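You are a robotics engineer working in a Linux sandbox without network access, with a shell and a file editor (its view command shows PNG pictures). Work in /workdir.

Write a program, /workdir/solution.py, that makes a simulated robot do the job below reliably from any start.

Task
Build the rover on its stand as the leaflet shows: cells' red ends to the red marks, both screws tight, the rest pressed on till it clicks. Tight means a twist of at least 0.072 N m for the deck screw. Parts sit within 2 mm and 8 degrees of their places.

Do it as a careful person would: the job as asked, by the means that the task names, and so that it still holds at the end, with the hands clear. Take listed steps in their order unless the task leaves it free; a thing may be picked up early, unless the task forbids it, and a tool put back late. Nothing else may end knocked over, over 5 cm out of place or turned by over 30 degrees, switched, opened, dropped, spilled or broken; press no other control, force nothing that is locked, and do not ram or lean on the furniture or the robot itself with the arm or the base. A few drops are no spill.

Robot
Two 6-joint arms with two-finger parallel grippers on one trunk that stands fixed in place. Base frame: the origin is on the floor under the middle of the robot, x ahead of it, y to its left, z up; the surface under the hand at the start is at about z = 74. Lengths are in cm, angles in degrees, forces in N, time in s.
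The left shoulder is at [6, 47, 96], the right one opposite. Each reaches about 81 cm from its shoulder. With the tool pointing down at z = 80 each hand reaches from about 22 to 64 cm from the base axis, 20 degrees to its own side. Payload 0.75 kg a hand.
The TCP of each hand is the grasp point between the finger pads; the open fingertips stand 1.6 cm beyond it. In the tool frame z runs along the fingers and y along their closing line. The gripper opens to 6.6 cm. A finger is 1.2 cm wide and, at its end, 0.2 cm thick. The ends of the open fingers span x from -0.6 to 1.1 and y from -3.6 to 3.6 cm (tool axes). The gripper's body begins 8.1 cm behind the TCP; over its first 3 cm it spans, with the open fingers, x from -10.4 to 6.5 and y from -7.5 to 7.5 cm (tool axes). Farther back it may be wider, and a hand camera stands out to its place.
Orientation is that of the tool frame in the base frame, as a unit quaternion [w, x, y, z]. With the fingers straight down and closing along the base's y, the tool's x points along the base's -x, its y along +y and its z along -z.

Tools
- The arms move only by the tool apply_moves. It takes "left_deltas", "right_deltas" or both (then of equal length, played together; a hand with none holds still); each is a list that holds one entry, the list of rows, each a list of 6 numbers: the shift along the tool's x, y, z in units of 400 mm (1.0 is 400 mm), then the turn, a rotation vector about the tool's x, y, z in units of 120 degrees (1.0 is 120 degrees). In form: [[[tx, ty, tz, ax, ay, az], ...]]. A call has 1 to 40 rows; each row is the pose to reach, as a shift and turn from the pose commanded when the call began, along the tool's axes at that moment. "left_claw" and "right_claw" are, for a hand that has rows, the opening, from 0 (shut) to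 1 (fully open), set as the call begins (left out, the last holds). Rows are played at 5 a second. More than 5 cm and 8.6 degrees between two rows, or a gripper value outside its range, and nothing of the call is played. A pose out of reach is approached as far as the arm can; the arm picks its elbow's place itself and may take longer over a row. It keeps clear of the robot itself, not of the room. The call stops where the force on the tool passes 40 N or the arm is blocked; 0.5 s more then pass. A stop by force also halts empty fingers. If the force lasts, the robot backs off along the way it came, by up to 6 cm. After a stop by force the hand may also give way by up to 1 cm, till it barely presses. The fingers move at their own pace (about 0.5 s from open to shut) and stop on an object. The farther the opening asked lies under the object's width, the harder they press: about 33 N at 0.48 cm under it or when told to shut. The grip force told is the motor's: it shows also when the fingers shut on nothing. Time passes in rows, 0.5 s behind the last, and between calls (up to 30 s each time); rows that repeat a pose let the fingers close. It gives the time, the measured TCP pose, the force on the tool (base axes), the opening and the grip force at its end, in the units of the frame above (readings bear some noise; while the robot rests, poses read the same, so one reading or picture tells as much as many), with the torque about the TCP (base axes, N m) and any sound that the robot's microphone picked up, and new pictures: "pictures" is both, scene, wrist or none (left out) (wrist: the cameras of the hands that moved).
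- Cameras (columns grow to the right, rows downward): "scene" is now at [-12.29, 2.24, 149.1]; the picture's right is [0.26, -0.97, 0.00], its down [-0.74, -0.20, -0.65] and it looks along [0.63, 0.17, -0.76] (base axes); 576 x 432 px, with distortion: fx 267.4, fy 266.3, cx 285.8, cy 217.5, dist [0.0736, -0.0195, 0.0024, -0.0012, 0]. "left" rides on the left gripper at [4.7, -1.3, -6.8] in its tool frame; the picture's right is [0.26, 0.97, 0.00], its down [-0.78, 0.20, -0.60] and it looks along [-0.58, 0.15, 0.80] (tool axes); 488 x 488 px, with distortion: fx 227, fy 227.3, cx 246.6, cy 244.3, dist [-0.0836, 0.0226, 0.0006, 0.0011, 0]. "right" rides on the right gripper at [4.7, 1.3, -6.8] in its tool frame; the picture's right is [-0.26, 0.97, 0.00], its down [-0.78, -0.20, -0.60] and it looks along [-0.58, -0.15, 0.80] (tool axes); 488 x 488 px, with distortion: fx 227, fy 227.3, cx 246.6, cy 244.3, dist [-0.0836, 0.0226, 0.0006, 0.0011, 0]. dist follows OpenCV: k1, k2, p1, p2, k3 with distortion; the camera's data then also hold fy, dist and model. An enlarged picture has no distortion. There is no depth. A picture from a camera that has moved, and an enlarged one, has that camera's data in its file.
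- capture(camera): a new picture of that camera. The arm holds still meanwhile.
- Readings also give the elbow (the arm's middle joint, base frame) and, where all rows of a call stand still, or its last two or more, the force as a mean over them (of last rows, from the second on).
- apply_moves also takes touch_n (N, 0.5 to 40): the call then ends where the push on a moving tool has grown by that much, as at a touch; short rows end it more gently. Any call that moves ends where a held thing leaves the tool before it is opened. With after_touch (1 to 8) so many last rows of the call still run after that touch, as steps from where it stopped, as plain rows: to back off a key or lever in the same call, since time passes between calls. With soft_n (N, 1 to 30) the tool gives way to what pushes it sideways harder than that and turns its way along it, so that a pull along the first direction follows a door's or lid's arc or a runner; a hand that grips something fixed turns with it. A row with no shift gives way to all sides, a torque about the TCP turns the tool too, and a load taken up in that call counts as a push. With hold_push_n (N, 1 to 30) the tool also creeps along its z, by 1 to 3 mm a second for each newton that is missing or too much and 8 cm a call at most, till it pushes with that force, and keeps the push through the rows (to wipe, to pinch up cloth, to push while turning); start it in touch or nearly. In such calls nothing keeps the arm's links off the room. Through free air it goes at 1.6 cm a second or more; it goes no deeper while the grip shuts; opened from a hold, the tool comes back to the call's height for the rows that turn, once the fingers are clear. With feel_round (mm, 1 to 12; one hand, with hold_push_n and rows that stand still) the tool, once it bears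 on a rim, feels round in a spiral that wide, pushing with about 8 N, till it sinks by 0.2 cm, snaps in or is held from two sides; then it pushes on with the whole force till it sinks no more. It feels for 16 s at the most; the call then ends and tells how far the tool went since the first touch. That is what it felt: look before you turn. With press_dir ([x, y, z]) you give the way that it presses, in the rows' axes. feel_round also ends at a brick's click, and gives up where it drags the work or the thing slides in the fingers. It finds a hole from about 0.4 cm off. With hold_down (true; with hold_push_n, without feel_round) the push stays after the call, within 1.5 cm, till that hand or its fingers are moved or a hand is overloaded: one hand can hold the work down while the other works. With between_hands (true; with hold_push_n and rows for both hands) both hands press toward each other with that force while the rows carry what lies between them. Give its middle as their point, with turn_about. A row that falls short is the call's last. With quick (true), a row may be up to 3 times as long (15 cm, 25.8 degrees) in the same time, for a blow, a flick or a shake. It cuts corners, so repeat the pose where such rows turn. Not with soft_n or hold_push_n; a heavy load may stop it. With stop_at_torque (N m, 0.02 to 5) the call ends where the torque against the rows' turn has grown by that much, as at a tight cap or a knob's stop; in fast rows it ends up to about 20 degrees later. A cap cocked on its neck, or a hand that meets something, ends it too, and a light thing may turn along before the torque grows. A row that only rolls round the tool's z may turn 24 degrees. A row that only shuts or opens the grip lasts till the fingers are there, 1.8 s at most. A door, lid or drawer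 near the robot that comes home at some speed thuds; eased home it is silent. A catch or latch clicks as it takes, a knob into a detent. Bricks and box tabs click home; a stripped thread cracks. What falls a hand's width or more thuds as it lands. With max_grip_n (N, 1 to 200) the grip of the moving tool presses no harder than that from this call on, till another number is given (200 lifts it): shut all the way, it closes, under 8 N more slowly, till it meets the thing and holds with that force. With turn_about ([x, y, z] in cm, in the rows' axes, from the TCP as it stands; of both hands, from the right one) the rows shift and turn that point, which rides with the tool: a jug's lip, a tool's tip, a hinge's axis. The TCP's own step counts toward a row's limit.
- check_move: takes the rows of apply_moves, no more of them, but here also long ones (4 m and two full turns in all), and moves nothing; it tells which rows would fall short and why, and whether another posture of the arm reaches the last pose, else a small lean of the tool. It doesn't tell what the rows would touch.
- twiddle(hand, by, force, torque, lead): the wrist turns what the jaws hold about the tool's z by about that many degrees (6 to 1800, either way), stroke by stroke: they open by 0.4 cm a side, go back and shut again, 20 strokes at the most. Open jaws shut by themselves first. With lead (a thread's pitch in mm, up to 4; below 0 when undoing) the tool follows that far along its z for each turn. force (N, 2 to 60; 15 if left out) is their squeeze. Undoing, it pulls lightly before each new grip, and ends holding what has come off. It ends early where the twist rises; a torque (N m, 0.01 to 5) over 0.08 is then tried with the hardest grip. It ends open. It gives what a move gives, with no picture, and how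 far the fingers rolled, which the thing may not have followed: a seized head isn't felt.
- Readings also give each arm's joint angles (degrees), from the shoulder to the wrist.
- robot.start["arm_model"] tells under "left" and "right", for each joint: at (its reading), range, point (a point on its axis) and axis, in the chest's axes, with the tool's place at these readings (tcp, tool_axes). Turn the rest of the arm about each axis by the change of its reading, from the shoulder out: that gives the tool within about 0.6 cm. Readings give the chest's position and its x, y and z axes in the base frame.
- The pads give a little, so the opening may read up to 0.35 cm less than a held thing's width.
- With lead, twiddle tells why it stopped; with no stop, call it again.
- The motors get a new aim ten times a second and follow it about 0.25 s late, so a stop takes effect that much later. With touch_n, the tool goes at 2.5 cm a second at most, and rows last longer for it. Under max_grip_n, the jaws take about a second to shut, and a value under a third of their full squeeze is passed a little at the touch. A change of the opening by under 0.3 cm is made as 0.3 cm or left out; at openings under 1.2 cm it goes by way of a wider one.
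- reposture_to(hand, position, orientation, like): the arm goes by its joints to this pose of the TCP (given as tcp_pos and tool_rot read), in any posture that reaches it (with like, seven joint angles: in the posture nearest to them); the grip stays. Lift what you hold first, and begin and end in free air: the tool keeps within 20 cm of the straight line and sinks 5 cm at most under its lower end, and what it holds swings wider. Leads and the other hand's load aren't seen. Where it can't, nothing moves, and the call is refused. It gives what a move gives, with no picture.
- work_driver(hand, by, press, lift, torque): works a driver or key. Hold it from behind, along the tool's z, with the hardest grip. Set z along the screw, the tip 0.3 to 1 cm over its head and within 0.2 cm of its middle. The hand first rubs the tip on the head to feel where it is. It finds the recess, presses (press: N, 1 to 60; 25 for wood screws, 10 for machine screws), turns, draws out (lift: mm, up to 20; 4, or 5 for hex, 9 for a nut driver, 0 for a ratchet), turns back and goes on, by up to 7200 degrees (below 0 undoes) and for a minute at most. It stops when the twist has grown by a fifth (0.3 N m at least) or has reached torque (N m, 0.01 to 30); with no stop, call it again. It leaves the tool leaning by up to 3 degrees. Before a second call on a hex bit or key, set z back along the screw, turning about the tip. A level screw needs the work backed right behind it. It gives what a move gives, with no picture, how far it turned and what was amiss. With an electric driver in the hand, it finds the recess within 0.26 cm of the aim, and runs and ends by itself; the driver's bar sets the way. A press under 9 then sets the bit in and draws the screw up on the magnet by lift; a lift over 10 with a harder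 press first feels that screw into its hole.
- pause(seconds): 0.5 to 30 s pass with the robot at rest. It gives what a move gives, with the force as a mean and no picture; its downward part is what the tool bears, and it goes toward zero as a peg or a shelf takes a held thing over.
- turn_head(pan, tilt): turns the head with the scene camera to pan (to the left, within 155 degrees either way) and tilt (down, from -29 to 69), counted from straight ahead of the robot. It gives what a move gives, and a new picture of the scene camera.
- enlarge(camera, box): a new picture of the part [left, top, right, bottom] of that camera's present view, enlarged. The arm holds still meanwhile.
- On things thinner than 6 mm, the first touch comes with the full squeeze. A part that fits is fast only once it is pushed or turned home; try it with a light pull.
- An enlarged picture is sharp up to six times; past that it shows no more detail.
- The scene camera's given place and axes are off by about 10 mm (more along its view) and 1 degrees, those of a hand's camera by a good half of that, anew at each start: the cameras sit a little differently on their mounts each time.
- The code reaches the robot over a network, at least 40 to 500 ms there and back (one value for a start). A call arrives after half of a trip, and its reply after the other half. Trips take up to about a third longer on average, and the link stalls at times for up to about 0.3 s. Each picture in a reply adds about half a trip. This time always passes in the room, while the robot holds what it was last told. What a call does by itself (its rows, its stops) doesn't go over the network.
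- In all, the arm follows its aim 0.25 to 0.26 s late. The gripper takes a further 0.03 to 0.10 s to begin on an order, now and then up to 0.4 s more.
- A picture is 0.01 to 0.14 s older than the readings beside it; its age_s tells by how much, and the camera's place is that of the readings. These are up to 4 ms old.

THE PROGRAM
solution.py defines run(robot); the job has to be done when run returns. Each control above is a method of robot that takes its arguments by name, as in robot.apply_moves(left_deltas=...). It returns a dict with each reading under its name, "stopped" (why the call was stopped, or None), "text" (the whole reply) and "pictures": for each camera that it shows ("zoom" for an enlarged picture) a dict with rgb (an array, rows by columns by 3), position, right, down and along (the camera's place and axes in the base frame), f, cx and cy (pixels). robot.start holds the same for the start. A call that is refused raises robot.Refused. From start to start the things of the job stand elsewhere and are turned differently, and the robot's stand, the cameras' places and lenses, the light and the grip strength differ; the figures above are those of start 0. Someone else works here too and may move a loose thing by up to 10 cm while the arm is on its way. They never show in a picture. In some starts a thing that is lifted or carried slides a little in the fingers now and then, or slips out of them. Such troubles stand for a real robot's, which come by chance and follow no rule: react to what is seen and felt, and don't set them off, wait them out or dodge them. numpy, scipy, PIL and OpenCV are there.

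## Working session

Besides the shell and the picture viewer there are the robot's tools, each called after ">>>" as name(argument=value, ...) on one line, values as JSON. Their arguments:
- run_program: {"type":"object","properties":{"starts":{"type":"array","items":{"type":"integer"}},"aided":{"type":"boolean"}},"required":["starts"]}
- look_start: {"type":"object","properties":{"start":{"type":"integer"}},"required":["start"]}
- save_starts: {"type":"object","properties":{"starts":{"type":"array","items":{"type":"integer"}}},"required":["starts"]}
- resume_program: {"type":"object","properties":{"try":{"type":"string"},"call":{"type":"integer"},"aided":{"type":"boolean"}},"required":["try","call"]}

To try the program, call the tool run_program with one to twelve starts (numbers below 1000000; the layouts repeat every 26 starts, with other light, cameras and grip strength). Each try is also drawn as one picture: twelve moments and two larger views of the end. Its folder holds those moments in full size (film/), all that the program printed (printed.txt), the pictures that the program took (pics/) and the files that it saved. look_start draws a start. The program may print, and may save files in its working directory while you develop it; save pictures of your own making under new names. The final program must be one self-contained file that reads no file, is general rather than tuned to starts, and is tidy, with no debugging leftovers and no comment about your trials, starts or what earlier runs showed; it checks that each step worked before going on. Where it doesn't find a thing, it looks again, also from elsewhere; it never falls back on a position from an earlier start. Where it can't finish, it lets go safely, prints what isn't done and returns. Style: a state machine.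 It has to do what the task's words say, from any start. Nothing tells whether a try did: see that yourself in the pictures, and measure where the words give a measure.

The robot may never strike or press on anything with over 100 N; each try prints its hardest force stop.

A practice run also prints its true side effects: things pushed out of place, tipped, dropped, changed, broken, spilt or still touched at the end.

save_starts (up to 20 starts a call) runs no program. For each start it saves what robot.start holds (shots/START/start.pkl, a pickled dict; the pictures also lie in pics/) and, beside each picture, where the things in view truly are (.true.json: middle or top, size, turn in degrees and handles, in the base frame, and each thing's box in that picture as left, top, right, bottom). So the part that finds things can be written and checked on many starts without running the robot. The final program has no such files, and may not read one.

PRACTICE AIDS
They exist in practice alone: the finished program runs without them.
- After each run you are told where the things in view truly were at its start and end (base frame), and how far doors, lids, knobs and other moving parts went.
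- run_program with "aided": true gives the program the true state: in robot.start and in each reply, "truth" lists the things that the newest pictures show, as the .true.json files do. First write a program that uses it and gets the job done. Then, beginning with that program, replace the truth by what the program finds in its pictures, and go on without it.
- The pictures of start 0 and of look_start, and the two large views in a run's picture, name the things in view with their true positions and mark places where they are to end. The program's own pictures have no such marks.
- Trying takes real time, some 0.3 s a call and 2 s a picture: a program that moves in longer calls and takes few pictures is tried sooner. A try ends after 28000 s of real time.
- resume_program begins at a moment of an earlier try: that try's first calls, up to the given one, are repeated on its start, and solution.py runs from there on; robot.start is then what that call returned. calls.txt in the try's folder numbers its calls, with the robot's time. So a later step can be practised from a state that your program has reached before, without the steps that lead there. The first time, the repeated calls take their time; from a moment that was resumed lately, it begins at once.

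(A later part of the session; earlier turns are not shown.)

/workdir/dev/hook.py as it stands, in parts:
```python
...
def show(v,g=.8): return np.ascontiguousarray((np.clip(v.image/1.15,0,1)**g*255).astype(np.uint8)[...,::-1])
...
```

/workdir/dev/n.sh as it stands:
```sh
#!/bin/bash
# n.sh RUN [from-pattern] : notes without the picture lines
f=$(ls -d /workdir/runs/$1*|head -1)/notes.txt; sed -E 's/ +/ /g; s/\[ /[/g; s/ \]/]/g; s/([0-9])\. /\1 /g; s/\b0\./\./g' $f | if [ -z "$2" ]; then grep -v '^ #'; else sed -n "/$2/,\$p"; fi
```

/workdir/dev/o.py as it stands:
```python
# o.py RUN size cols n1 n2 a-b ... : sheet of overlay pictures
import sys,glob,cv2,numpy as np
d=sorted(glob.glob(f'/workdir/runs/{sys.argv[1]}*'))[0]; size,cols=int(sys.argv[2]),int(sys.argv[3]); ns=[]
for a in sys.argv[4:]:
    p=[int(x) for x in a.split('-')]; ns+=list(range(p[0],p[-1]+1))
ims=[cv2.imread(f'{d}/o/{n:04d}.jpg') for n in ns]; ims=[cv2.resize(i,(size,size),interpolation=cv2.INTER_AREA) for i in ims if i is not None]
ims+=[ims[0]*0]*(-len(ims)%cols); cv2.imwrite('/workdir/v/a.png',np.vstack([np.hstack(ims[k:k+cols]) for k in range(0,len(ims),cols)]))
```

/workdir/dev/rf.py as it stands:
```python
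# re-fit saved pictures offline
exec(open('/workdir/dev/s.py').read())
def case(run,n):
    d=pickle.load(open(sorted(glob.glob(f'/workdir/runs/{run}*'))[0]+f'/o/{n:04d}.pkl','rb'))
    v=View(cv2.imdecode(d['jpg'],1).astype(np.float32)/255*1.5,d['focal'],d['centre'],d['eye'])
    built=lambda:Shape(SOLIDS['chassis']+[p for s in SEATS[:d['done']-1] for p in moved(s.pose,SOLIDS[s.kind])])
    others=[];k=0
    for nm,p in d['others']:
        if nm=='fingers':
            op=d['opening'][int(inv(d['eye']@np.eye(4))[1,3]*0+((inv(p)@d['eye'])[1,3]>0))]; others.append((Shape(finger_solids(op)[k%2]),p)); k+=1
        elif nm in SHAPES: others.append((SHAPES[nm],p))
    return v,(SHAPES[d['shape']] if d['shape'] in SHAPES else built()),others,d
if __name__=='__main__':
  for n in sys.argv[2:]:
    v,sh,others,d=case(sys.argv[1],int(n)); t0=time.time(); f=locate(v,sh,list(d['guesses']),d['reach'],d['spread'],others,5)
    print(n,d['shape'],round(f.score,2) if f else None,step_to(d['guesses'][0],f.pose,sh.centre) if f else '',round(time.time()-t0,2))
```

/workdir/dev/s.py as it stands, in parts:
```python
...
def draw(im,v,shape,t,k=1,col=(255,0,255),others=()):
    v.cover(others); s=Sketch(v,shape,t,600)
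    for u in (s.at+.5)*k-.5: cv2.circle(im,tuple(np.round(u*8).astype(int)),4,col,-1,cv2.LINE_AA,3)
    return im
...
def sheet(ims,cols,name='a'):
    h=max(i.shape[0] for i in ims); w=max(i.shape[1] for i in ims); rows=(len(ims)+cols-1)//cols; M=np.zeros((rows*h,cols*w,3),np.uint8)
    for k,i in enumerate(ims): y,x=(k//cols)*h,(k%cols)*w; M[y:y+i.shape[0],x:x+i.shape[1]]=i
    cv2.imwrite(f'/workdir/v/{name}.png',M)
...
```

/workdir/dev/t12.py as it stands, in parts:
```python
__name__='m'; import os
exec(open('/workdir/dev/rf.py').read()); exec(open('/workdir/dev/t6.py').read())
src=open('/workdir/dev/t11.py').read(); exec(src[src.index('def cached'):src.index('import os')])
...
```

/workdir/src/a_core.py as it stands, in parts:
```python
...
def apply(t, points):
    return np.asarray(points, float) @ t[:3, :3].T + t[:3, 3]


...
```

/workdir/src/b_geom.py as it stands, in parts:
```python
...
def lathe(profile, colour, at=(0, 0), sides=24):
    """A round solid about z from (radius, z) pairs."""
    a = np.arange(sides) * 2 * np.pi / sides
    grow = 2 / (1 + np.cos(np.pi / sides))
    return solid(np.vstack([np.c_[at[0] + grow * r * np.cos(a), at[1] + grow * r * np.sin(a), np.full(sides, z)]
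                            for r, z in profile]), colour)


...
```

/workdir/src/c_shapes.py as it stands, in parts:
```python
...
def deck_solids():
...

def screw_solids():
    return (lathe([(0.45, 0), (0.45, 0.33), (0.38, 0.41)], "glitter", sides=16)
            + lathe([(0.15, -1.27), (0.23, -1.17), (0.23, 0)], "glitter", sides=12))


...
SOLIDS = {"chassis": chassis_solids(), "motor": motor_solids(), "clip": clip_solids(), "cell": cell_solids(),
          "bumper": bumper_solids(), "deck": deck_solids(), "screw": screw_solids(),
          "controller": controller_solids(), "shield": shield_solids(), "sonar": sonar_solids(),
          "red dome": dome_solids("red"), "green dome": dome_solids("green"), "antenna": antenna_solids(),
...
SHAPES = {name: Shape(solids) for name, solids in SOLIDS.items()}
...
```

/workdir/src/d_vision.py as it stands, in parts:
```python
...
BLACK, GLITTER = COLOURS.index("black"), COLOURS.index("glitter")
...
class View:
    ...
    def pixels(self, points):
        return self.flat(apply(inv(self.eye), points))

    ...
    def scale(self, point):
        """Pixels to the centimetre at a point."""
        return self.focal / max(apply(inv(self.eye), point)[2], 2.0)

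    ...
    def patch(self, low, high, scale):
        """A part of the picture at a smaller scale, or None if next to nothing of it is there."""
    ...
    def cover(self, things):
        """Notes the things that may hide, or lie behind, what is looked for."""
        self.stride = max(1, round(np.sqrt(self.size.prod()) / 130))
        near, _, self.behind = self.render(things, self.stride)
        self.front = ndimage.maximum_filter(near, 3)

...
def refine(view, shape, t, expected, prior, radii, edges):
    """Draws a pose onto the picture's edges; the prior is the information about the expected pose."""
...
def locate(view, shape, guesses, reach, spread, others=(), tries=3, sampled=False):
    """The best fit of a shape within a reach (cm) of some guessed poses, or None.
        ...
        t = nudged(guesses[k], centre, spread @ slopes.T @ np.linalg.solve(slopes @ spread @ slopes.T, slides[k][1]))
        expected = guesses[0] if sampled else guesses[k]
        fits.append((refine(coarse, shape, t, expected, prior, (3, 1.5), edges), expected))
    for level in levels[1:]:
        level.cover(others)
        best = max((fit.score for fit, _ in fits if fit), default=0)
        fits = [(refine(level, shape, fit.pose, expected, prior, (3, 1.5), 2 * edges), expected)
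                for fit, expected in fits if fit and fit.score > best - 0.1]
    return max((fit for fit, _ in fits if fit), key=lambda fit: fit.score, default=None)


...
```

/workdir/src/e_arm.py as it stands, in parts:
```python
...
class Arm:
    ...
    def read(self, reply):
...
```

```bash
cd /workdir && for s in 0 3 4 7; do echo == $s; dev/n.sh 018_start$s | grep -v '^CK\|^choose' | cut -c1-330; done
```

```text
== 0
/workdir/runs/018_start0
survey t0 w0 deck
calibrate t11 w16 deck
pick t146 w75 deck right cost 9.1 direct False tilt 11>10 w5.79 at [41.62 -9.57 76.03]
set_down t170 w83 deck
pick t186 w90 deck left cost .0 direct True tilt 18>10 w5.79 at [35 -6.78 75.78]
insert t219 w101 deck
 R above: m [-1 2 112] .1 s [4 2 113] [0 0 0] #55 F [3 -3 3] 
 R 0: m [-7 -8 7] .2 s [-2 1 7] [0 0 0] #57 F [-3 3 3] 
 R feel: m [-1 22 -3] 1.6 s [-1 6 5] [0 0 0] #59 F [-3 -5 15] left joints allow a turn about the tool's z of: [210.0, -130.0] | the left tool went since the first touch: [.27, -.09, -.09]
 R after: m [0 0 0] .0 s [-54 -4 42] [-2 -5 -5] #61 F [-2 2 -1] 
poke t261 w122 deck
 poke left 4 [.1 .11 .37] [3.6 -4.1 16.2] 
 poke left 10 [.08 .1 .36] [-1.1 1.2 18.9] 
 poke left 16 [.08 .12 .34] [3.6 -3.9 28.3] 
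 poke left 22 [.04 .11 .3] [.3 -.2 32.7] 
pick t282 w131 screw left cost 3.6 direct True tilt 20>60 w0.9 at [27.23 -7.74 74.36]
 !! Trouble('the grip on the screw is .0 wide, not .9')
recover t294 w135 screw
pick t304 w137 screw right cost 4.1 direct True tilt 20>60 w0.9 at [26.99 -7.46 74.36]
 !! Trouble('the screw is not where it was')
recover t309 w138 screw
finish t319 w141 
== 3
/workdir/runs/018_start3
survey t0 w0 motor
calibrate t12 w19 motor
pick t169 w79 motor right cost .0 direct True tilt 10>10 w1.87 at [37.83 -16.87 75.12]
insert t196 w87 motor
 R above: m [-8 -6 109] .3 s [-7 -8 110] [0 0 0] #48 F [-12 -11 0] 
 R 0: m [7 3 10] .1 s [2 1 8] [0 0 0] #50 F [4 4 2] 
 R feel: m [14 0 -21] 3.2 s [5 1 -4] [0 2 0] #52 F [-4 -4 6] right joints allow a turn about the tool's z of: [300.0, -40.0] | the right tool went since the first touch: [-.18, -.26, -.19]
 R after: m [0 0 0] .0 s [74 -37 34] [-10 1 -3] #54 F [6 6 0] 
poke t244 w111 motor
 poke right 4 [0 .23 .05] [1 -.8 8.] 
 poke right 10 [.12 .24 -.04] [3 1.1 11.2] 
 poke right 16 [.14 .29 -.11] [6.6 3.5 17.6] 
 poke right 22 [.25 .39 -.18] [4.7 -.1 21.2] 
pick t268 w119 clip right cost 5.1 direct True tilt 30>60 w3.4 at [46.78 -20.13 74.6]
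insert t286 w126 clip
 R above: m [-5 2 255] .4 s [-75 -19 303] [2 0 1] #66 F [2 2 3] 
 R 0: m [-18 17 81] .8 s [-39 67 34] [-5 0 4] #68 F [-5 -7 8] 
 R feel: m [-2 -39 59] 2.8 s [-2 17 28] [1 -1 -2] #70 F [-5 -7 15] right joints allow a turn about the tool's z of: [210.0, -130.0] | the right tool went since the first touch: [-.63, -.22, -.13]
 R after: m [0 0 0] .0 s [-3 -20 11] [-1 3 2] #72 F [1 2 -3] 
poke t336 w152 clip
 !! Trouble('the right arm was stopped: stopped in row 8 (right hand): the force on the tool passed its limit at 40 N (the readings are from after the stop); the commanded pose is now the measured one')
recover t354 w160 clip
pick t368 w163 wheel right cost .4 direct True tilt 15>10 w5.2 at [61.17 -18.74 76.91]
insert t394 w171 wheel
 R above: m [137 2 -3] .2 s [134 2 -36] [3 2 0] #83 F [5 3 -5] 
 R 0: m [41 3 -5] .2 s [83 -16 -44] [-4 2 -2] #85 F [-14 -9 1] 
 R feel: m [-26 71 -42] 2.4 s [36 23 -28] [-5 -3 -5] #87 F [8 5 0] right joints allow a turn about the tool's z of: [50.0, -290.0] | the right tool went since the first touch: [.51, .18, -.29] | stops so far: 2, the hardest at 40 N | stopped in row 3 (right hand): the force on the tool passed its limit at 40 N (the readings are 
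 R after: m [0 0 0] .0 s [42 -3 -187] [4 3 -5] #89 F [-7 -4 -2] 
poke t423 w186 wheel
 poke right 4 [-.56 -.3 .1] [4.7 .1 -2.6] 
 poke right 10 [-.9 -.39 .39] [2.9 -4.9 -2.7] 
 poke right 16 [-1.39 -.29 1.31] [-1.4 -8.6 2.] 
 poke right 22 [-1.79 -.43 1.62] [4.4 -9.9 .2] 
pick t449 w196 bumper left cost 7.1 direct True tilt 20>20 w0.625 at [56.72 14.95 74.8]
insert t474 w204 bumper
 R above: m [2 2 126] .2 s [9 0 116] [-1 2 0] #102 F [-9 13 1] 
 R 0: m [30 -8 98] .8 s [29 -20 98] [2 1 0] #104 F [0 0 10] 
 R feel: m [8 -2 18] 1.6 s [3 -25 21] [-2 2 -3] #106 F [3 -3 4] left joints allow a turn about the tool's z of: [130.0, -210.0] | the left tool went since the first touch: [.06, .24, -.8] | stops so far: 2, the hardest at 40 N | stopped in row 3 (left hand): it sank and bears again, or is held from two sides; the commanded pose 
 R after: m [0 0 0] .0 s [-18 -29 80] [-5 7 1] #108 F [6 -10 0] 
poke t517 w227 bumper
 poke right 4 [.02 -.17 .04] [-6.2 -6 8.8] 
 poke right 10 [.02 -.19 -.01] [-1.6 -1.6 17.6] 
 poke right 16 [.35 -.73 -1.3] [-1.4 .4 15.7] 
 poke right 22 [.33 -.78 -1.36] [-3.8 -.3 23.3] 
 poke right 4 [-.07 -.18 -.28] [-5.4 -5.4 5.8] 
 poke right 10 [-.08 -.21 -.33] [-2.4 -1 12.7] 
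 poke right 16 [-.08 -.27 -.38] [-4.6 -3.6 18.8] 
 poke right 22 [-.1 -.29 -.42] [-4.6 -3.7 25.4] 
pick t580 w250 cell left cost 6.0 direct True tilt 41>40 w1.85 at [37.64 14 74.92]
 !! Trouble('the left arm did not get where it was sent')
recover t594 w253 cell
 !! Trouble('the left arm did not get where it was sent')
recover t599 w254 cell
 !! Trouble('the left arm did not get where it was sent')
recover t604 w255 cell
 !! Trouble('the left arm did not get where it was sent')
recover t609 w256 cell
 !! Trouble('the left arm did not get where it was sent')
recover t614 w257 cell
 !! Trouble('the left arm did not get where it was sent')
recover t618 w258 cell
 !! Trouble('the left arm did not get where it was sent')
== 4
/workdir/runs/018_start4
survey t0 w0 deck
calibrate t11 w18 deck
pick t151 w72 deck right cost 6.4 direct False tilt 40>40 w5.79 at [46.45 -5.1 76.02]
set_down t165 w78 deck
pick t186 w86 deck left cost .0 direct True tilt 10>10 w5.79 at [36.09 .15 74.85]
insert t214 w96 deck
 R above: m [-2 -3 111] .3 s [-1 4 116] [-1 0 0] #47 F [-13 8 -1] 
 R 0: m [-7 -3 1] .1 s [-3 0 6] [0 0 0] #49 F [6 -4 6] 
 R feel: m [6 14 -9] .8 s [2 5 6] [0 0 0] #51 F [-19 14 13] left joints allow a turn about the tool's z of: [200.0, -140.0] | the left tool went since the first touch: [.17, -.15, -.07]
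 R after: m [0 0 0] .0 s [-8 1 28] [-1 -6 0] #53 F [1 -2 -2] 
poke t257 w117 deck
 poke left 4 [-.07 -.07 -.33] [6.2 -5.6 10.2] 
 poke left 10 [-.08 -.06 -.35] [-5.4 2.8 13.4] 
 poke left 16 [-.04 -.03 -.41] [4.9 -3.2 21.1] 
 poke left 22 [-.04 -.04 -.45] [3.8 -3.1 25.] 
pick t280 w127 controller left cost .0 direct True tilt 0>0 w3.8 at [33.51 48.58 74.71]
 !! Trouble('the controller is not where it was')
recover t285 w129 controller
pick t295 w132 shield left cost .2 direct True tilt 10>10 w3.4 at [65.15 35.25 74.9]
insert t313 w139 shield
 R above: m [-1 -2 86] .2 s [-5 27 83] [2 -1 0] #67 F [-6 4 1] 
 R 0: m [-8 -15 14] .3 s [-11 26 6] [4 0 0] #69 F [1 -1 3] 
 R feel: m [28 48 -474] 2.6 s [900 900 900] [9 9 9] #71 F [-1 0 4] left joints allow a turn about the tool's z of: [220.0, -130.0] | the left tool went since the first touch: [.46, -.1, -.61] | stopped in row 3 (left hand): it sank and bears again, or is held from two sides; the commanded pose is now the measured one
 R after: m [0 0 0] .0 s [900 900 900] [9 9 9] #73 F [3 -3 0] 
poke t347 w155 shield
 !! Trouble('there is no free way for the left arm')
recover t347 w156 shield
pick t357 w159 sonar left cost 12.0 direct False tilt 16>16 w4.5 at [61.98 27.57 74.68]
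set_down t375 w165 sonar
pick t390 w171 sonar left cost 6.1 direct True tilt 54>30 w4.5 at [53.82 45.26 74.68]
 !! Trouble('the sonar is not in the fingers')
recover t408 w177 sonar
pick t418 w179 antenna left cost 3.4 direct True tilt 31>60 w1.57 at [35.27 23.36 74.78]
insert t434 w185 antenna
 R above: m [4 2 113] .2 s [-40 54 146] [-1 -3 12] #92 F [-6 1 2] 
 R 0: m [3 4 16] .2 s [-53 67 116] [1 -4 14] #94 F [4 0 1] 
 R feel: m [11 49 -297] 4.3 s [900 900 900] [9 9 9] #96 F [-2 4 12] left joints allow a turn about the tool's z of: [230.0, -110.0] | the left tool went since the first touch: [.39, -.07, -.16]
 R after: m [0 0 0] .0 s [900 900 900] [9 9 9] #98 F [5 -1 -1] 
poke t476 w213 antenna
 poke left 4 [-.17 -.21 -.78] [-3 2.7 1.1] 
 poke left 10 [-.41 -.45 -1.8] [3.5 -1.8 4.1] 
 poke left 16 [-.68 -.69 -3.06] [-7 4.5 1.] 
 poke left 22 [-.9 -.91 -4.1] [-6.9 3.7 .8] 
pick t503 w223 red dome right cost 16.5 direct False tilt 41>41 w1.3 at [62.46 .4 74.65]
set_down t536 w233 red dome
pick t548 w238 red dome right cost 1.6 direct True tilt 21>70 w1.3 at [34.09 -8 74.65]
insert t567 w244 red dome
 R above: m [1 -5 93] .1 s [55 -98 100] [0 1 0] #115 F [2 1 2] 
 R 0: m [5 -1 23] .2 s [41 -22 14] [1 0 0] #117 F [-4 -6 5] 
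 R feel: m [-65 -104 -150] 2.8 s [-149 -109 -136] [-1 -1 2] #119 F [-10 -11 19] right joints allow a turn about the tool's z of: [130.0, -210.0] | the right tool went since the first touch: [-1.1, .59, .32]
 R after: m [0 0 0] .0 s [126 103 -104] [-5 -9 -1] #121 F [1 0 -1] 
poke t608 w267 red dome
 poke left 4 [-.21 -.19 -.67] [-2.6 1.8 1.7] 
 poke left 10 [-.5 -.52 -1.78] [-5.4 4.2 .6] 
 poke left 16 [-.82 -.73 -2.61] [-1.7 2.3 1.] 
 poke left 22 [-1.17 -1.08 -3.42] [.7 -1.5 1.7] 
finish t645 w278 
== 7
/workdir/runs/018_start7
survey t0 w0 deck
calibrate t11 w18 deck
pick t163 w77 deck left cost 4.0 direct True tilt 27>20 w5.79 at [38.51 -10.87 75.82]
insert t189 w86 deck
 !! Trouble('the left arm was stopped: stopped in row 10 (left hand): the held thing left the tool; the commanded pose is now the measured one')
recover t192 w87 deck
pick t205 w94 sonar left cost 13.5 direct False tilt 6>6 w4.5 at [27.91 13.09 74.68]
set_down t223 w101 sonar
pick t239 w107 sonar left cost 7.6 direct True tilt 54>30 w4.5 at [55.35 28.95 74.68]
insert t258 w113 sonar
 R above: m [8 7 107] .5 s [13 8 124] [1 -1 0] #55 F [1 -1 2] 
 R 0: m [-10 -11 7] .4 s [-7 -8 20] [0 -1 0] #57 F [0 0 3] 
 R feel: m [5 -14 -381] .8 s [23 23 -313] [-8 -1 -1] #59 F [-4 4 2] left joints allow a turn about the tool's z of: [210.0, -130.0] | the left tool went since the first touch: [-.11, -.06, -2.91] | stopped in row 3 (left hand): it sank and bears again, or is held from two sides; the commanded pose is now the measured one
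 R after: m [0 0 0] .0 s [25 105 -40] [1 4 -1] #61 F [-11 9 -1] 
poke t294 w128 sonar
 poke left 4 [-.17 -.07 -.56] [0 .4 2.1] 
 poke left 10 [-.56 -.38 -1.46] [1.8 -1.7 3.6] 
 poke left 16 [-.78 -.63 -2.24] [2.8 -2.7 4.1] 
 poke left 22 [-1.13 -.91 -3.22] [1 -.2 2.9] 
pick t318 w136 green dome left cost 11.0 direct True tilt 25>80 w1.3 at [53.14 8.17 74.65]
insert t341 w143 green dome
 R above: m [8 2 104] .2 s [1 -1 56] [1 -1 2] #74 F [3 -2 2] 
 R 0: m [2 6 18] .2 s [-19 25 13] [0 0 0] #76 F [-8 4 5] 
 R feel: m [63 2 -208] 5.3 s [101 -11 -197] [1 -1 6] #78 F [-2 1 2] left joints allow a turn about the tool's z of: [30.0, -310.0] | the left tool went since the first touch: [-.34, -.49, -.84] | stopped in row 3 (left hand): it sank and bears again, or is held from two sides; the commanded pose is now the measured one
 R after: m [0 0 0] .0 s [33 12 -77] [3 -2 -1] #80 F [-4 1 0] 
poke t381 w164 green dome
 poke left 4 [-.2 -.21 -.5] [-.3 .1 2.4] 
 poke left 10 [-.68 -.65 -1.68] [-6.3 7.4 .] 
 poke left 16 [-.84 -.8 -2.27] [.2 .5 1.6] 
 poke left 22 [-1.13 -1.08 -3.16] [-1 1.3 2.] 
pick t409 w171 antenna left cost 1.7 direct True tilt 31>60 w1.57 at [49.89 34.83 74.78]
insert t425 w177 antenna
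 R above: m [6 9 115] .3 s [5 5 108] [0 0 -1] #91 F [-2 1 -5] 
 R 0: m [2 9 27] .4 s [3 4 17] [1 0 -1] #93 F [2 0 3] 
 R feel: m [-9 -118 -395] 3.8 s [-3 -52 -426] [-1 1 6] #95 F [-4 0 15] left joints allow a turn about the tool's z of: [210.0, -130.0] | the left tool went since the first touch: [-.92, -.06, -.02]
 R after: m [0 0 0] .0 s [900 900 900] [9 9 9] #97 F [1 0 -1] 
poke t472 w204 antenna
 poke left 4 [-.19 -.21 -.78] [-.2 1.3 1.6] 
 poke left 10 [-.36 -.41 -1.79] [-3.1 2.2 1.5] 
 poke left 16 [-.61 -.71 -2.98] [-4.4 3.3 1.9] 
 poke left 22 [-.84 -.94 -4.] [-4.1 3.9 1.3] 
pick t499 w211 controller left cost .0 direct True tilt 0>0 w3.8 at [47.49 44.53 74.71]
insert t521 w219 controller
 R above: m [-1 0 88] .1 s [6 30 73] [2 0 0] #109 F [-8 7 0] 
 R 0: m [-9 -7 21] .2 s [-3 23 2] [1 0 0] #111 F [1 -2 4] 
 R feel: m [37 46 -289] 2.6 s [43 80 -289] [14 0 -1] #113 F [-5 5 0] left joints allow a turn about the tool's z of: [40.0, -300.0] | the left tool went since the first touch: [.31, -.25, -.68] | stopped in row 3 (left hand): it sank and bears again, or is held from two sides; the commanded pose is now the measured one
 R after: m [0 0 0] .0 s [36 90 -45] [2 6 0] #115 F [4 -4 0] 
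poke t563 w242 controller
 poke left 4 [-.24 -.18 -.68] [-.7 1.5 1.8] 
 poke left 10 [-.54 -.5 -1.67] [-.6 -.5 1.5] 
 poke left 16 [-.78 -.81 -2.67] [.3 -.2 3.] 
 poke left 22 [-.85 -.9 -2.84] [5.7 -7.2 11.2] 
pick t586 w250 shield left cost .0 direct True tilt 10>10 w3.4 at [62.37 48.87 74.9]
insert t613 w259 shield
 R above: m [-4 2 89] .2 s [5 30 83] [3 0 0] #128 F [-7 7 3] 
 R 0: m [-7 -8 6] .3 s [0 22 -4] [3 0 0] #130 F [0 0 2] 
 R feel: m [78 20 -228] 2.8 s [900 900 900] [9 9 9] #132 F [-2 2 1] left joints allow a turn about the tool's z of: [50.0, -290.0] | the left tool went since the first touch: [.05, -.63, -.73] | stopped in row 3 (left hand): it sank and bears again, or is held from two sides; the commanded pose is now the measured one
 R after: m [0 0 0] .0 s [54 41 -135] [12 1 -1] #134 F [4 -5 1] 
poke t655 w284 shield
 poke left 4 [-.22 -.15 -.57] [2.6 -2.2 4.] 
 poke left 10 [-.45 -.39 -1.56] [1.9 -1.6 2.5] 
 poke left 16 [-.76 -.84 -2.81] [-4.9 6.2 1.] 
 poke left 22 [-1 -1 -3.39] [-1.8 3.1 4.7] 
finish t685 w293 
```

```bash
cd /workdir && dev/n.sh 018_start0 'pick t282' | cut -c1-200; dev/n.sh 018_start4 'pick t390' | head -8| cut -c1-200; tail -12 runs/018_start3/torque.txt; python3 dev/o.py 018_start0 330 4 64-67; cp v/a.png v/b.png; python3 dev/o.py 018_start4 330 4 82-85
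```

```text
pick t282 w131 screw left cost 3.6 direct True tilt 20>60 w0.9 at [27.23 -7.74 74.36]
 #65 screw .63 sh1.00 [-.33 .69 .78 -.82 .48 4.09] n1 r0.8 .0s
 #66 screw .65 sh1.00 [-.3 .6 .64 -2.38 .23 1.48] n1 r0.8 .0s
 !! Trouble('the grip on the screw is .0 wide, not .9')
recover t294 w135 screw
CK call 150
choose t304 w137 screw
pick t304 w137 screw right cost 4.1 direct True tilt 20>60 w0.9 at [26.99 -7.46 74.36]
 #67 screw -1.00 sh0.00 [0 0 0 0 0 .] n1 r0.8 .0s
 !! Trouble('the screw is not where it was')
recover t309 w138 screw
CK call 155
choose t319 w141 
finish t319 w141 
pick t390 w171 sonar left cost 6.1 direct True tilt 54>30 w4.5 at [53.82 45.26 74.68]
 #80 sonar .69 sh1.00 [.05 -.1 .06 -4.25 -3.54 .04] n1 r0.8 .0s
 #81 sonar .62 sh1.00 [-.07 .09 .07 -4.26 -3.81 .86] n1 r0.8 .0s
 #82 sonar .49 sh0.99 [-.14 .17 .1 -4.39 -3.65 -1.74] n7 r0.9 .1s
 #83 sonar .48 sh0.99 [-.16 .22 .1 -4.13 -3.83 .2] n25 r0.9 .3s
 !! Trouble('the sonar is not in the fingers')
recover t408 w177 sonar
CK call 203
0 69.767 34.217 103.998 -47.335 57.013 -62.432 67.634 30.019 106.635 -43.272 60.205 -55.192 -1.3 6.2 1.9 -0.11 0.07 -0.06
0 69.569 23.252 104.706 -40.4 65.629 -58.908 67.538 20.702 107.792 -36.981 69.083 -50.487 0.2 0.3 -6.2 -0.2 -0.04 -0.15
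0 69.569 23.252 104.706 -40.4 65.629 -58.908 67.563 20.468 107.765 -36.919 69.097 -50.701 1.7 -2.6 -5.7 0.11 -0.05 0.01
0 69.449 14.86 104.006 -34.977 75.486 -53.984 67.918 11.612 107.634 -31.876 78.687 -44.608 1.6 -1.7 -5.4 -0.2 -0.08 -0.1
0 69.449 14.86 104.006 -34.977 75.486 -53.984 67.933 11.565 107.388 -31.852 79.009 -44.594 0.7 1.0 -5.0 -0.18 -0.06 -0.13
0 69.752 7.324 101.887 -30.802 86.054 -47.435 68.489 3.528 105.843 -27.483 89.1 -37.203 0.7 -1.1 -5.7 -0.15 -0.14 -0.1
0 69.752 7.324 101.887 -30.802 86.054 -47.435 68.59 3.494 105.592 -27.48 89.398 -37.28 1.2 -1.5 -4.5 -0.16 -0.01 -0.08
0 70.307 0.744 98.462 -27.232 96.828 -39.74 69.896 -3.084 101.692 -23.47 100.469 -28.188 0.8 -1.7 -4.4 -0.17 -0.11 -0.11
0 70.307 0.744 98.462 -27.232 96.828 -39.74 69.905 -3.095 101.609 -23.472 100.48 -28.188 0.7 -1.0 -3.6 -0.19 -0.11 -0.08
0 71.466 -2.463 92.891 -24.16 108.104 -30.389 71.617 -7.079 96.205 -19.383 111.082 -17.191 0.9 2.0 -5.4 -0.23 0.02 -0.02
0 71.466 -2.463 92.891 -24.16 108.104 -30.389 71.671 -7.093 96.127 -19.411 111.097 -17.184 1.0 1.2 -4.2 -0.18 -0.01 -0.06
0 73.0 -5.081 85.929 -20.604 118.874 -19.276 74.304 -10.586 89.189 -15.196 121.267 -3.697 -0.8 6.8 -5.3 -0.2 -0.03 -0.05
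```

View /workdir/v/b.png

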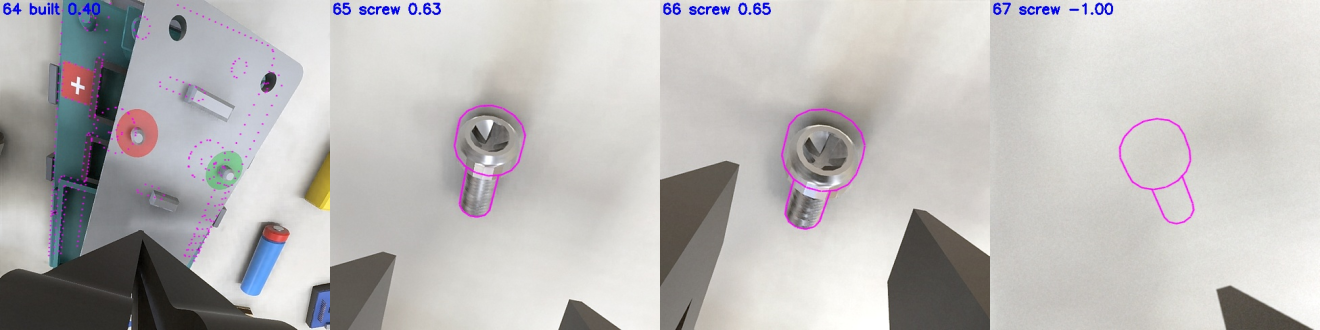

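View /workdir/v/a.png

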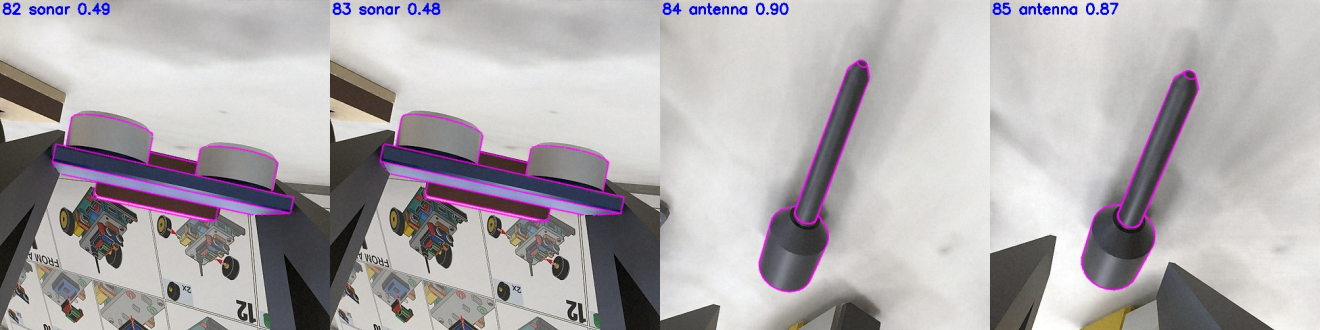

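```bash
cd /workdir && python3 - <<'EOF'
import numpy as np
np.set_printoptions(suppress=True,precision=1,linewidth=200)
d=np.loadtxt('runs/018_start3/torque.txt'); d=d[d[:,0]==0]
for r in d[-24:-10]: print(r[1:7],r[1:7]-r[7:13],r[13:16])
EOF
tail -22 runs/018_start3/calls.txt | tr '\n' ';'
```

```text
[ 37.5  49.8  59.9 -18.4  61.4  78.4] [-0.1 -3.1 -0.2 -0.1  0.1 -0.2] [ 4.7 -4.2 -5. ]
[ 53.   56.2  46.3  17.1  61.4 -42. ] [ 0.1 -0.6  0.1  0.2 -0.2  0. ] [-9.4 13.5  1.6]
[ 53.8  57.8  45.4  16.   58.7 -38.4] [ 0.2 -0.6  0.1  0.1 -0.7  0.2] [-10.4  13.1   1.8]
[ 53.4  54.6  47.2  17.   57.9 -39.4] [-0.1 -3.4  0.7  0.2 -0.5 -0.2] [ 6.  -8.9 -4.3]
[ 53.7  54.6  47.2  16.7  58.4 -39.4] [ 0.1 -3.3  0.4 -0.   0.  -0.1] [ 7.6 -9.8 -4.2]
[ 53.7  56.5  46.4  17.   58.4 -39. ] [ 0.1 -1.4 -0.3  0.2 -0.  -0. ] [ 0.8 -0.3 -0.3]
[ 53.7  57.3  46.4  16.7  58.5 -39.4] [ 0.1 -0.6 -0.1 -0.  -0.1 -0.4] [-9.4 13.3  0.9]
[ 53.6  58.2  47.3  17.2  56.9 -39.8] [-0.1  0.1  0.4 -0.1 -0.4 -0.1] [ 0.   0.3 10.4]
[ 53.7  55.5  49.9  17.4  54.  -40. ] [-0.1 -1.9  0.1  0.1 -0.2 -0.4] [ 4.1 -4.6  0.6]
[ 53.2  49.2  52.4  16.9  57.  -39.1] [-0.3 -3.6  0.3  0.2  0.  -0.5] [  8.5 -12.2  -4.9]
[ -6.7 -17.3  96.1  -0.2 100.9  -6.7] [-0.3  0.3 -0.9 -0.1  0.1 -0.1] [-6.3 -1.  -5. ]
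[ 69.8  34.2 104.  -47.3  57.  -62.4] [ 2.1  4.4 -3.  -4.1 -3.4 -7.6] [-1.8  6.   3.5]
[ 69.8  34.2 104.  -47.3  57.  -62.4] [ 2.1  4.2 -2.6 -4.1 -3.2 -7.2] [-1.3  6.2  1.9]
[ 69.6  23.3 104.7 -40.4  65.6 -58.9] [ 2.   2.5 -3.1 -3.4 -3.5 -8.4] [ 0.2  0.3 -6.2]
244 565.0 s apply_moves;245 567.6 s apply_moves;246 569.7 s apply_moves;247 571.7 s apply_moves;248 573.7 s apply_moves;249 575.7 s apply_moves;250 577.7 s apply_moves;251 580.3 s apply_moves;252 587.7 s apply_moves;253 593.5 s apply_moves;254 595.5 s apply_moves;255 598.6 s apply_moves;256 600.6 s apply_moves;257 603.6 s apply_moves;258 605.6 s apply_moves;259 608.7 s apply_moves;260 610.5 s apply_moves;261 613.5 s apply_moves;262 615.3 s apply_moves;263 618.3 s apply_moves;264 620.2 s apply_moves;265 623.2 s apply_moves;
```

View /workdir/runs/018_start3/film.png

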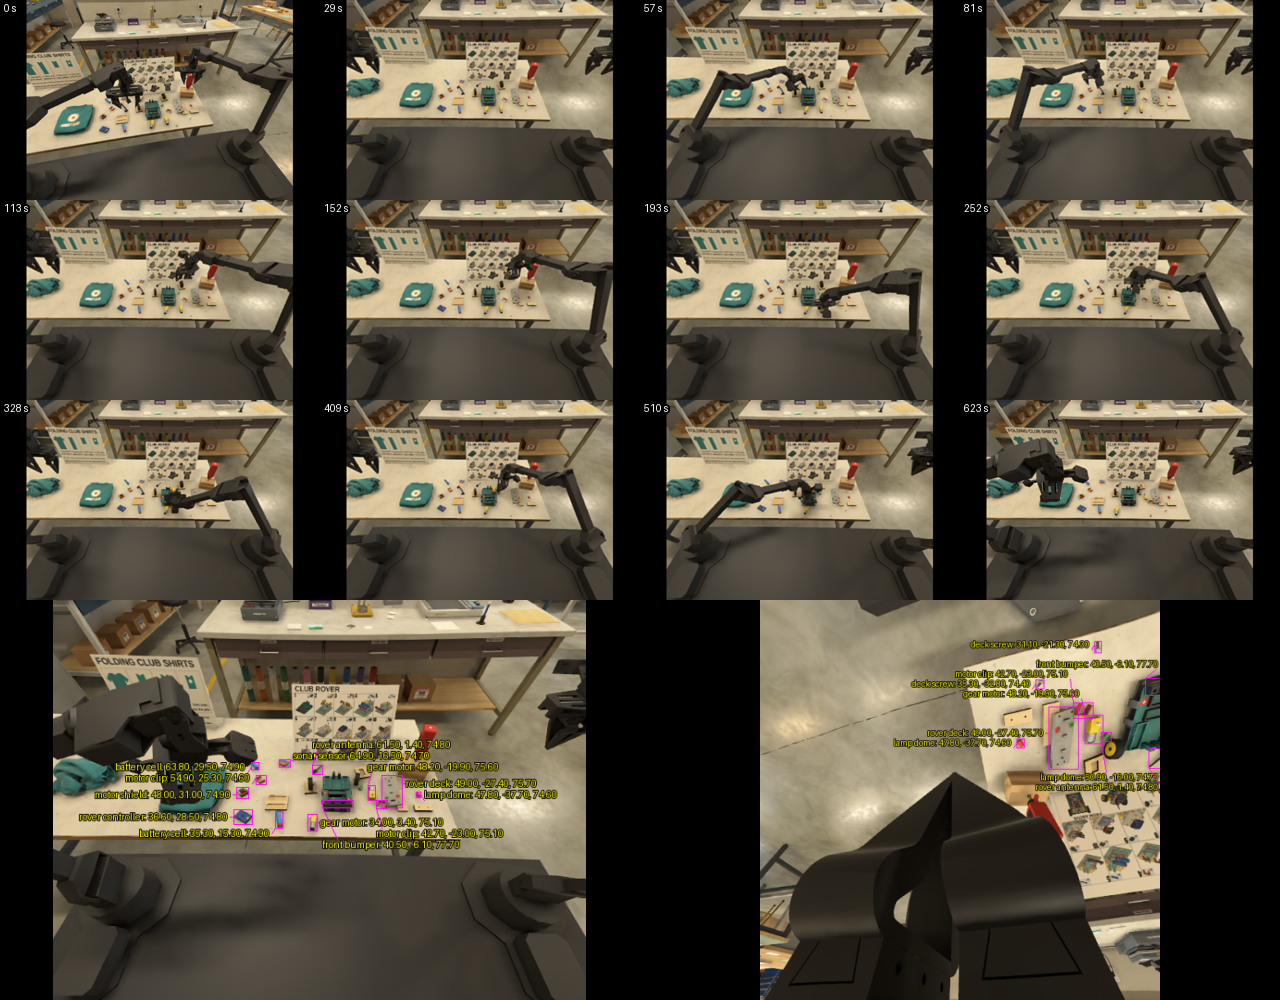

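```bash
cd /workdir && python3 - <<'EOF'
p='src/d_vision.py'; s=open(p).read()
s=s.replace('''    return max((fit for fit, _ in fits if fit), key=lambda fit: fit.score, default=None)
''','''    best, expected = max((pair for pair in fits if pair[0]), key=lambda pair: pair[0].score, default=(None, None))
    if best and GLITTER in shape.colours and scale > 25:
        plain = view.patch(low, high, finest)
        plain.cover(others)
        exact = refine(plain, SHAPES["plain screw"], best.pose, expected, prior, (0.1 * scale * finest, 3, 1.5), 2 * edges)
        if exact:
            best.pose, best.information = exact.pose, exact.information
    return best
''')
open(p,'w').write(s)
p='src/c_shapes.py'; s=open(p).read()
s=s.replace('''def screw_solids():
    return (lathe([(0.45, 0), (0.45, 0.33), (0.38, 0.41)], "glitter", sides=16)
            + lathe([(0.15, -1.27), (0.23, -1.17), (0.23, 0)], "glitter", sides=12))''','''def screw_solids(colour):
    return (lathe([(0.45, 0), (0.45, 0.33), (0.38, 0.41)], colour, sides=16)
            + lathe([(0.15, -1.27), (0.23, -1.17), (0.23, 0)], colour, sides=12))''')
s=s.replace('''"deck": deck_solids(), "screw": screw_solids(),''','''"deck": deck_solids(),
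          "screw": screw_solids("glitter"), "plain screw": screw_solids("shiny"),''')
open(p,'w').write(s)
EOF
cat > dev/t13.py <<'EOF'
__name__='m'; import os
exec(open('/workdir/dev/rf.py').read())
ims=[]; sh=SHAPES['screw']; L=[]
for f in sorted(glob.glob('/workdir/runs/01[358]*/notes.txt')):
    for l in open(f):
        w=l.split()
        if len(w)>2 and w[0][0]=='#' and w[1]=='screw' and float(w[2])>.3: L.append((f.split('/')[3],int(w[0][1:])))
for r,n in L[:18]:
    v,_,o,d=case(r,n); f=locate(v,sh,list(d['guesses']),d['reach'],d['spread'],o,5)
    if not f: continue
    c=apply(f.pose,sh.centre); sc=v.scale(c); u=v.pixels(c); p=v.patch(u-1.2*sc,u+1.2*sc,1); k=200/p.size[0]; a=cv2.resize(show(p),None,fx=k,fy=k,interpolation=cv2.INTER_CUBIC)
    draw(a,p,sh,f.pose,k); cv2.putText(a,f'{f.score:.2f} z{c[2]-74.35:.2f} s{sc:.0f}',(2,14),0,.5,(255,0,0)); ims.append(a)
sheet(ims,6)
EOF
python3 dev/t13.py
```

```text
(no output)
```

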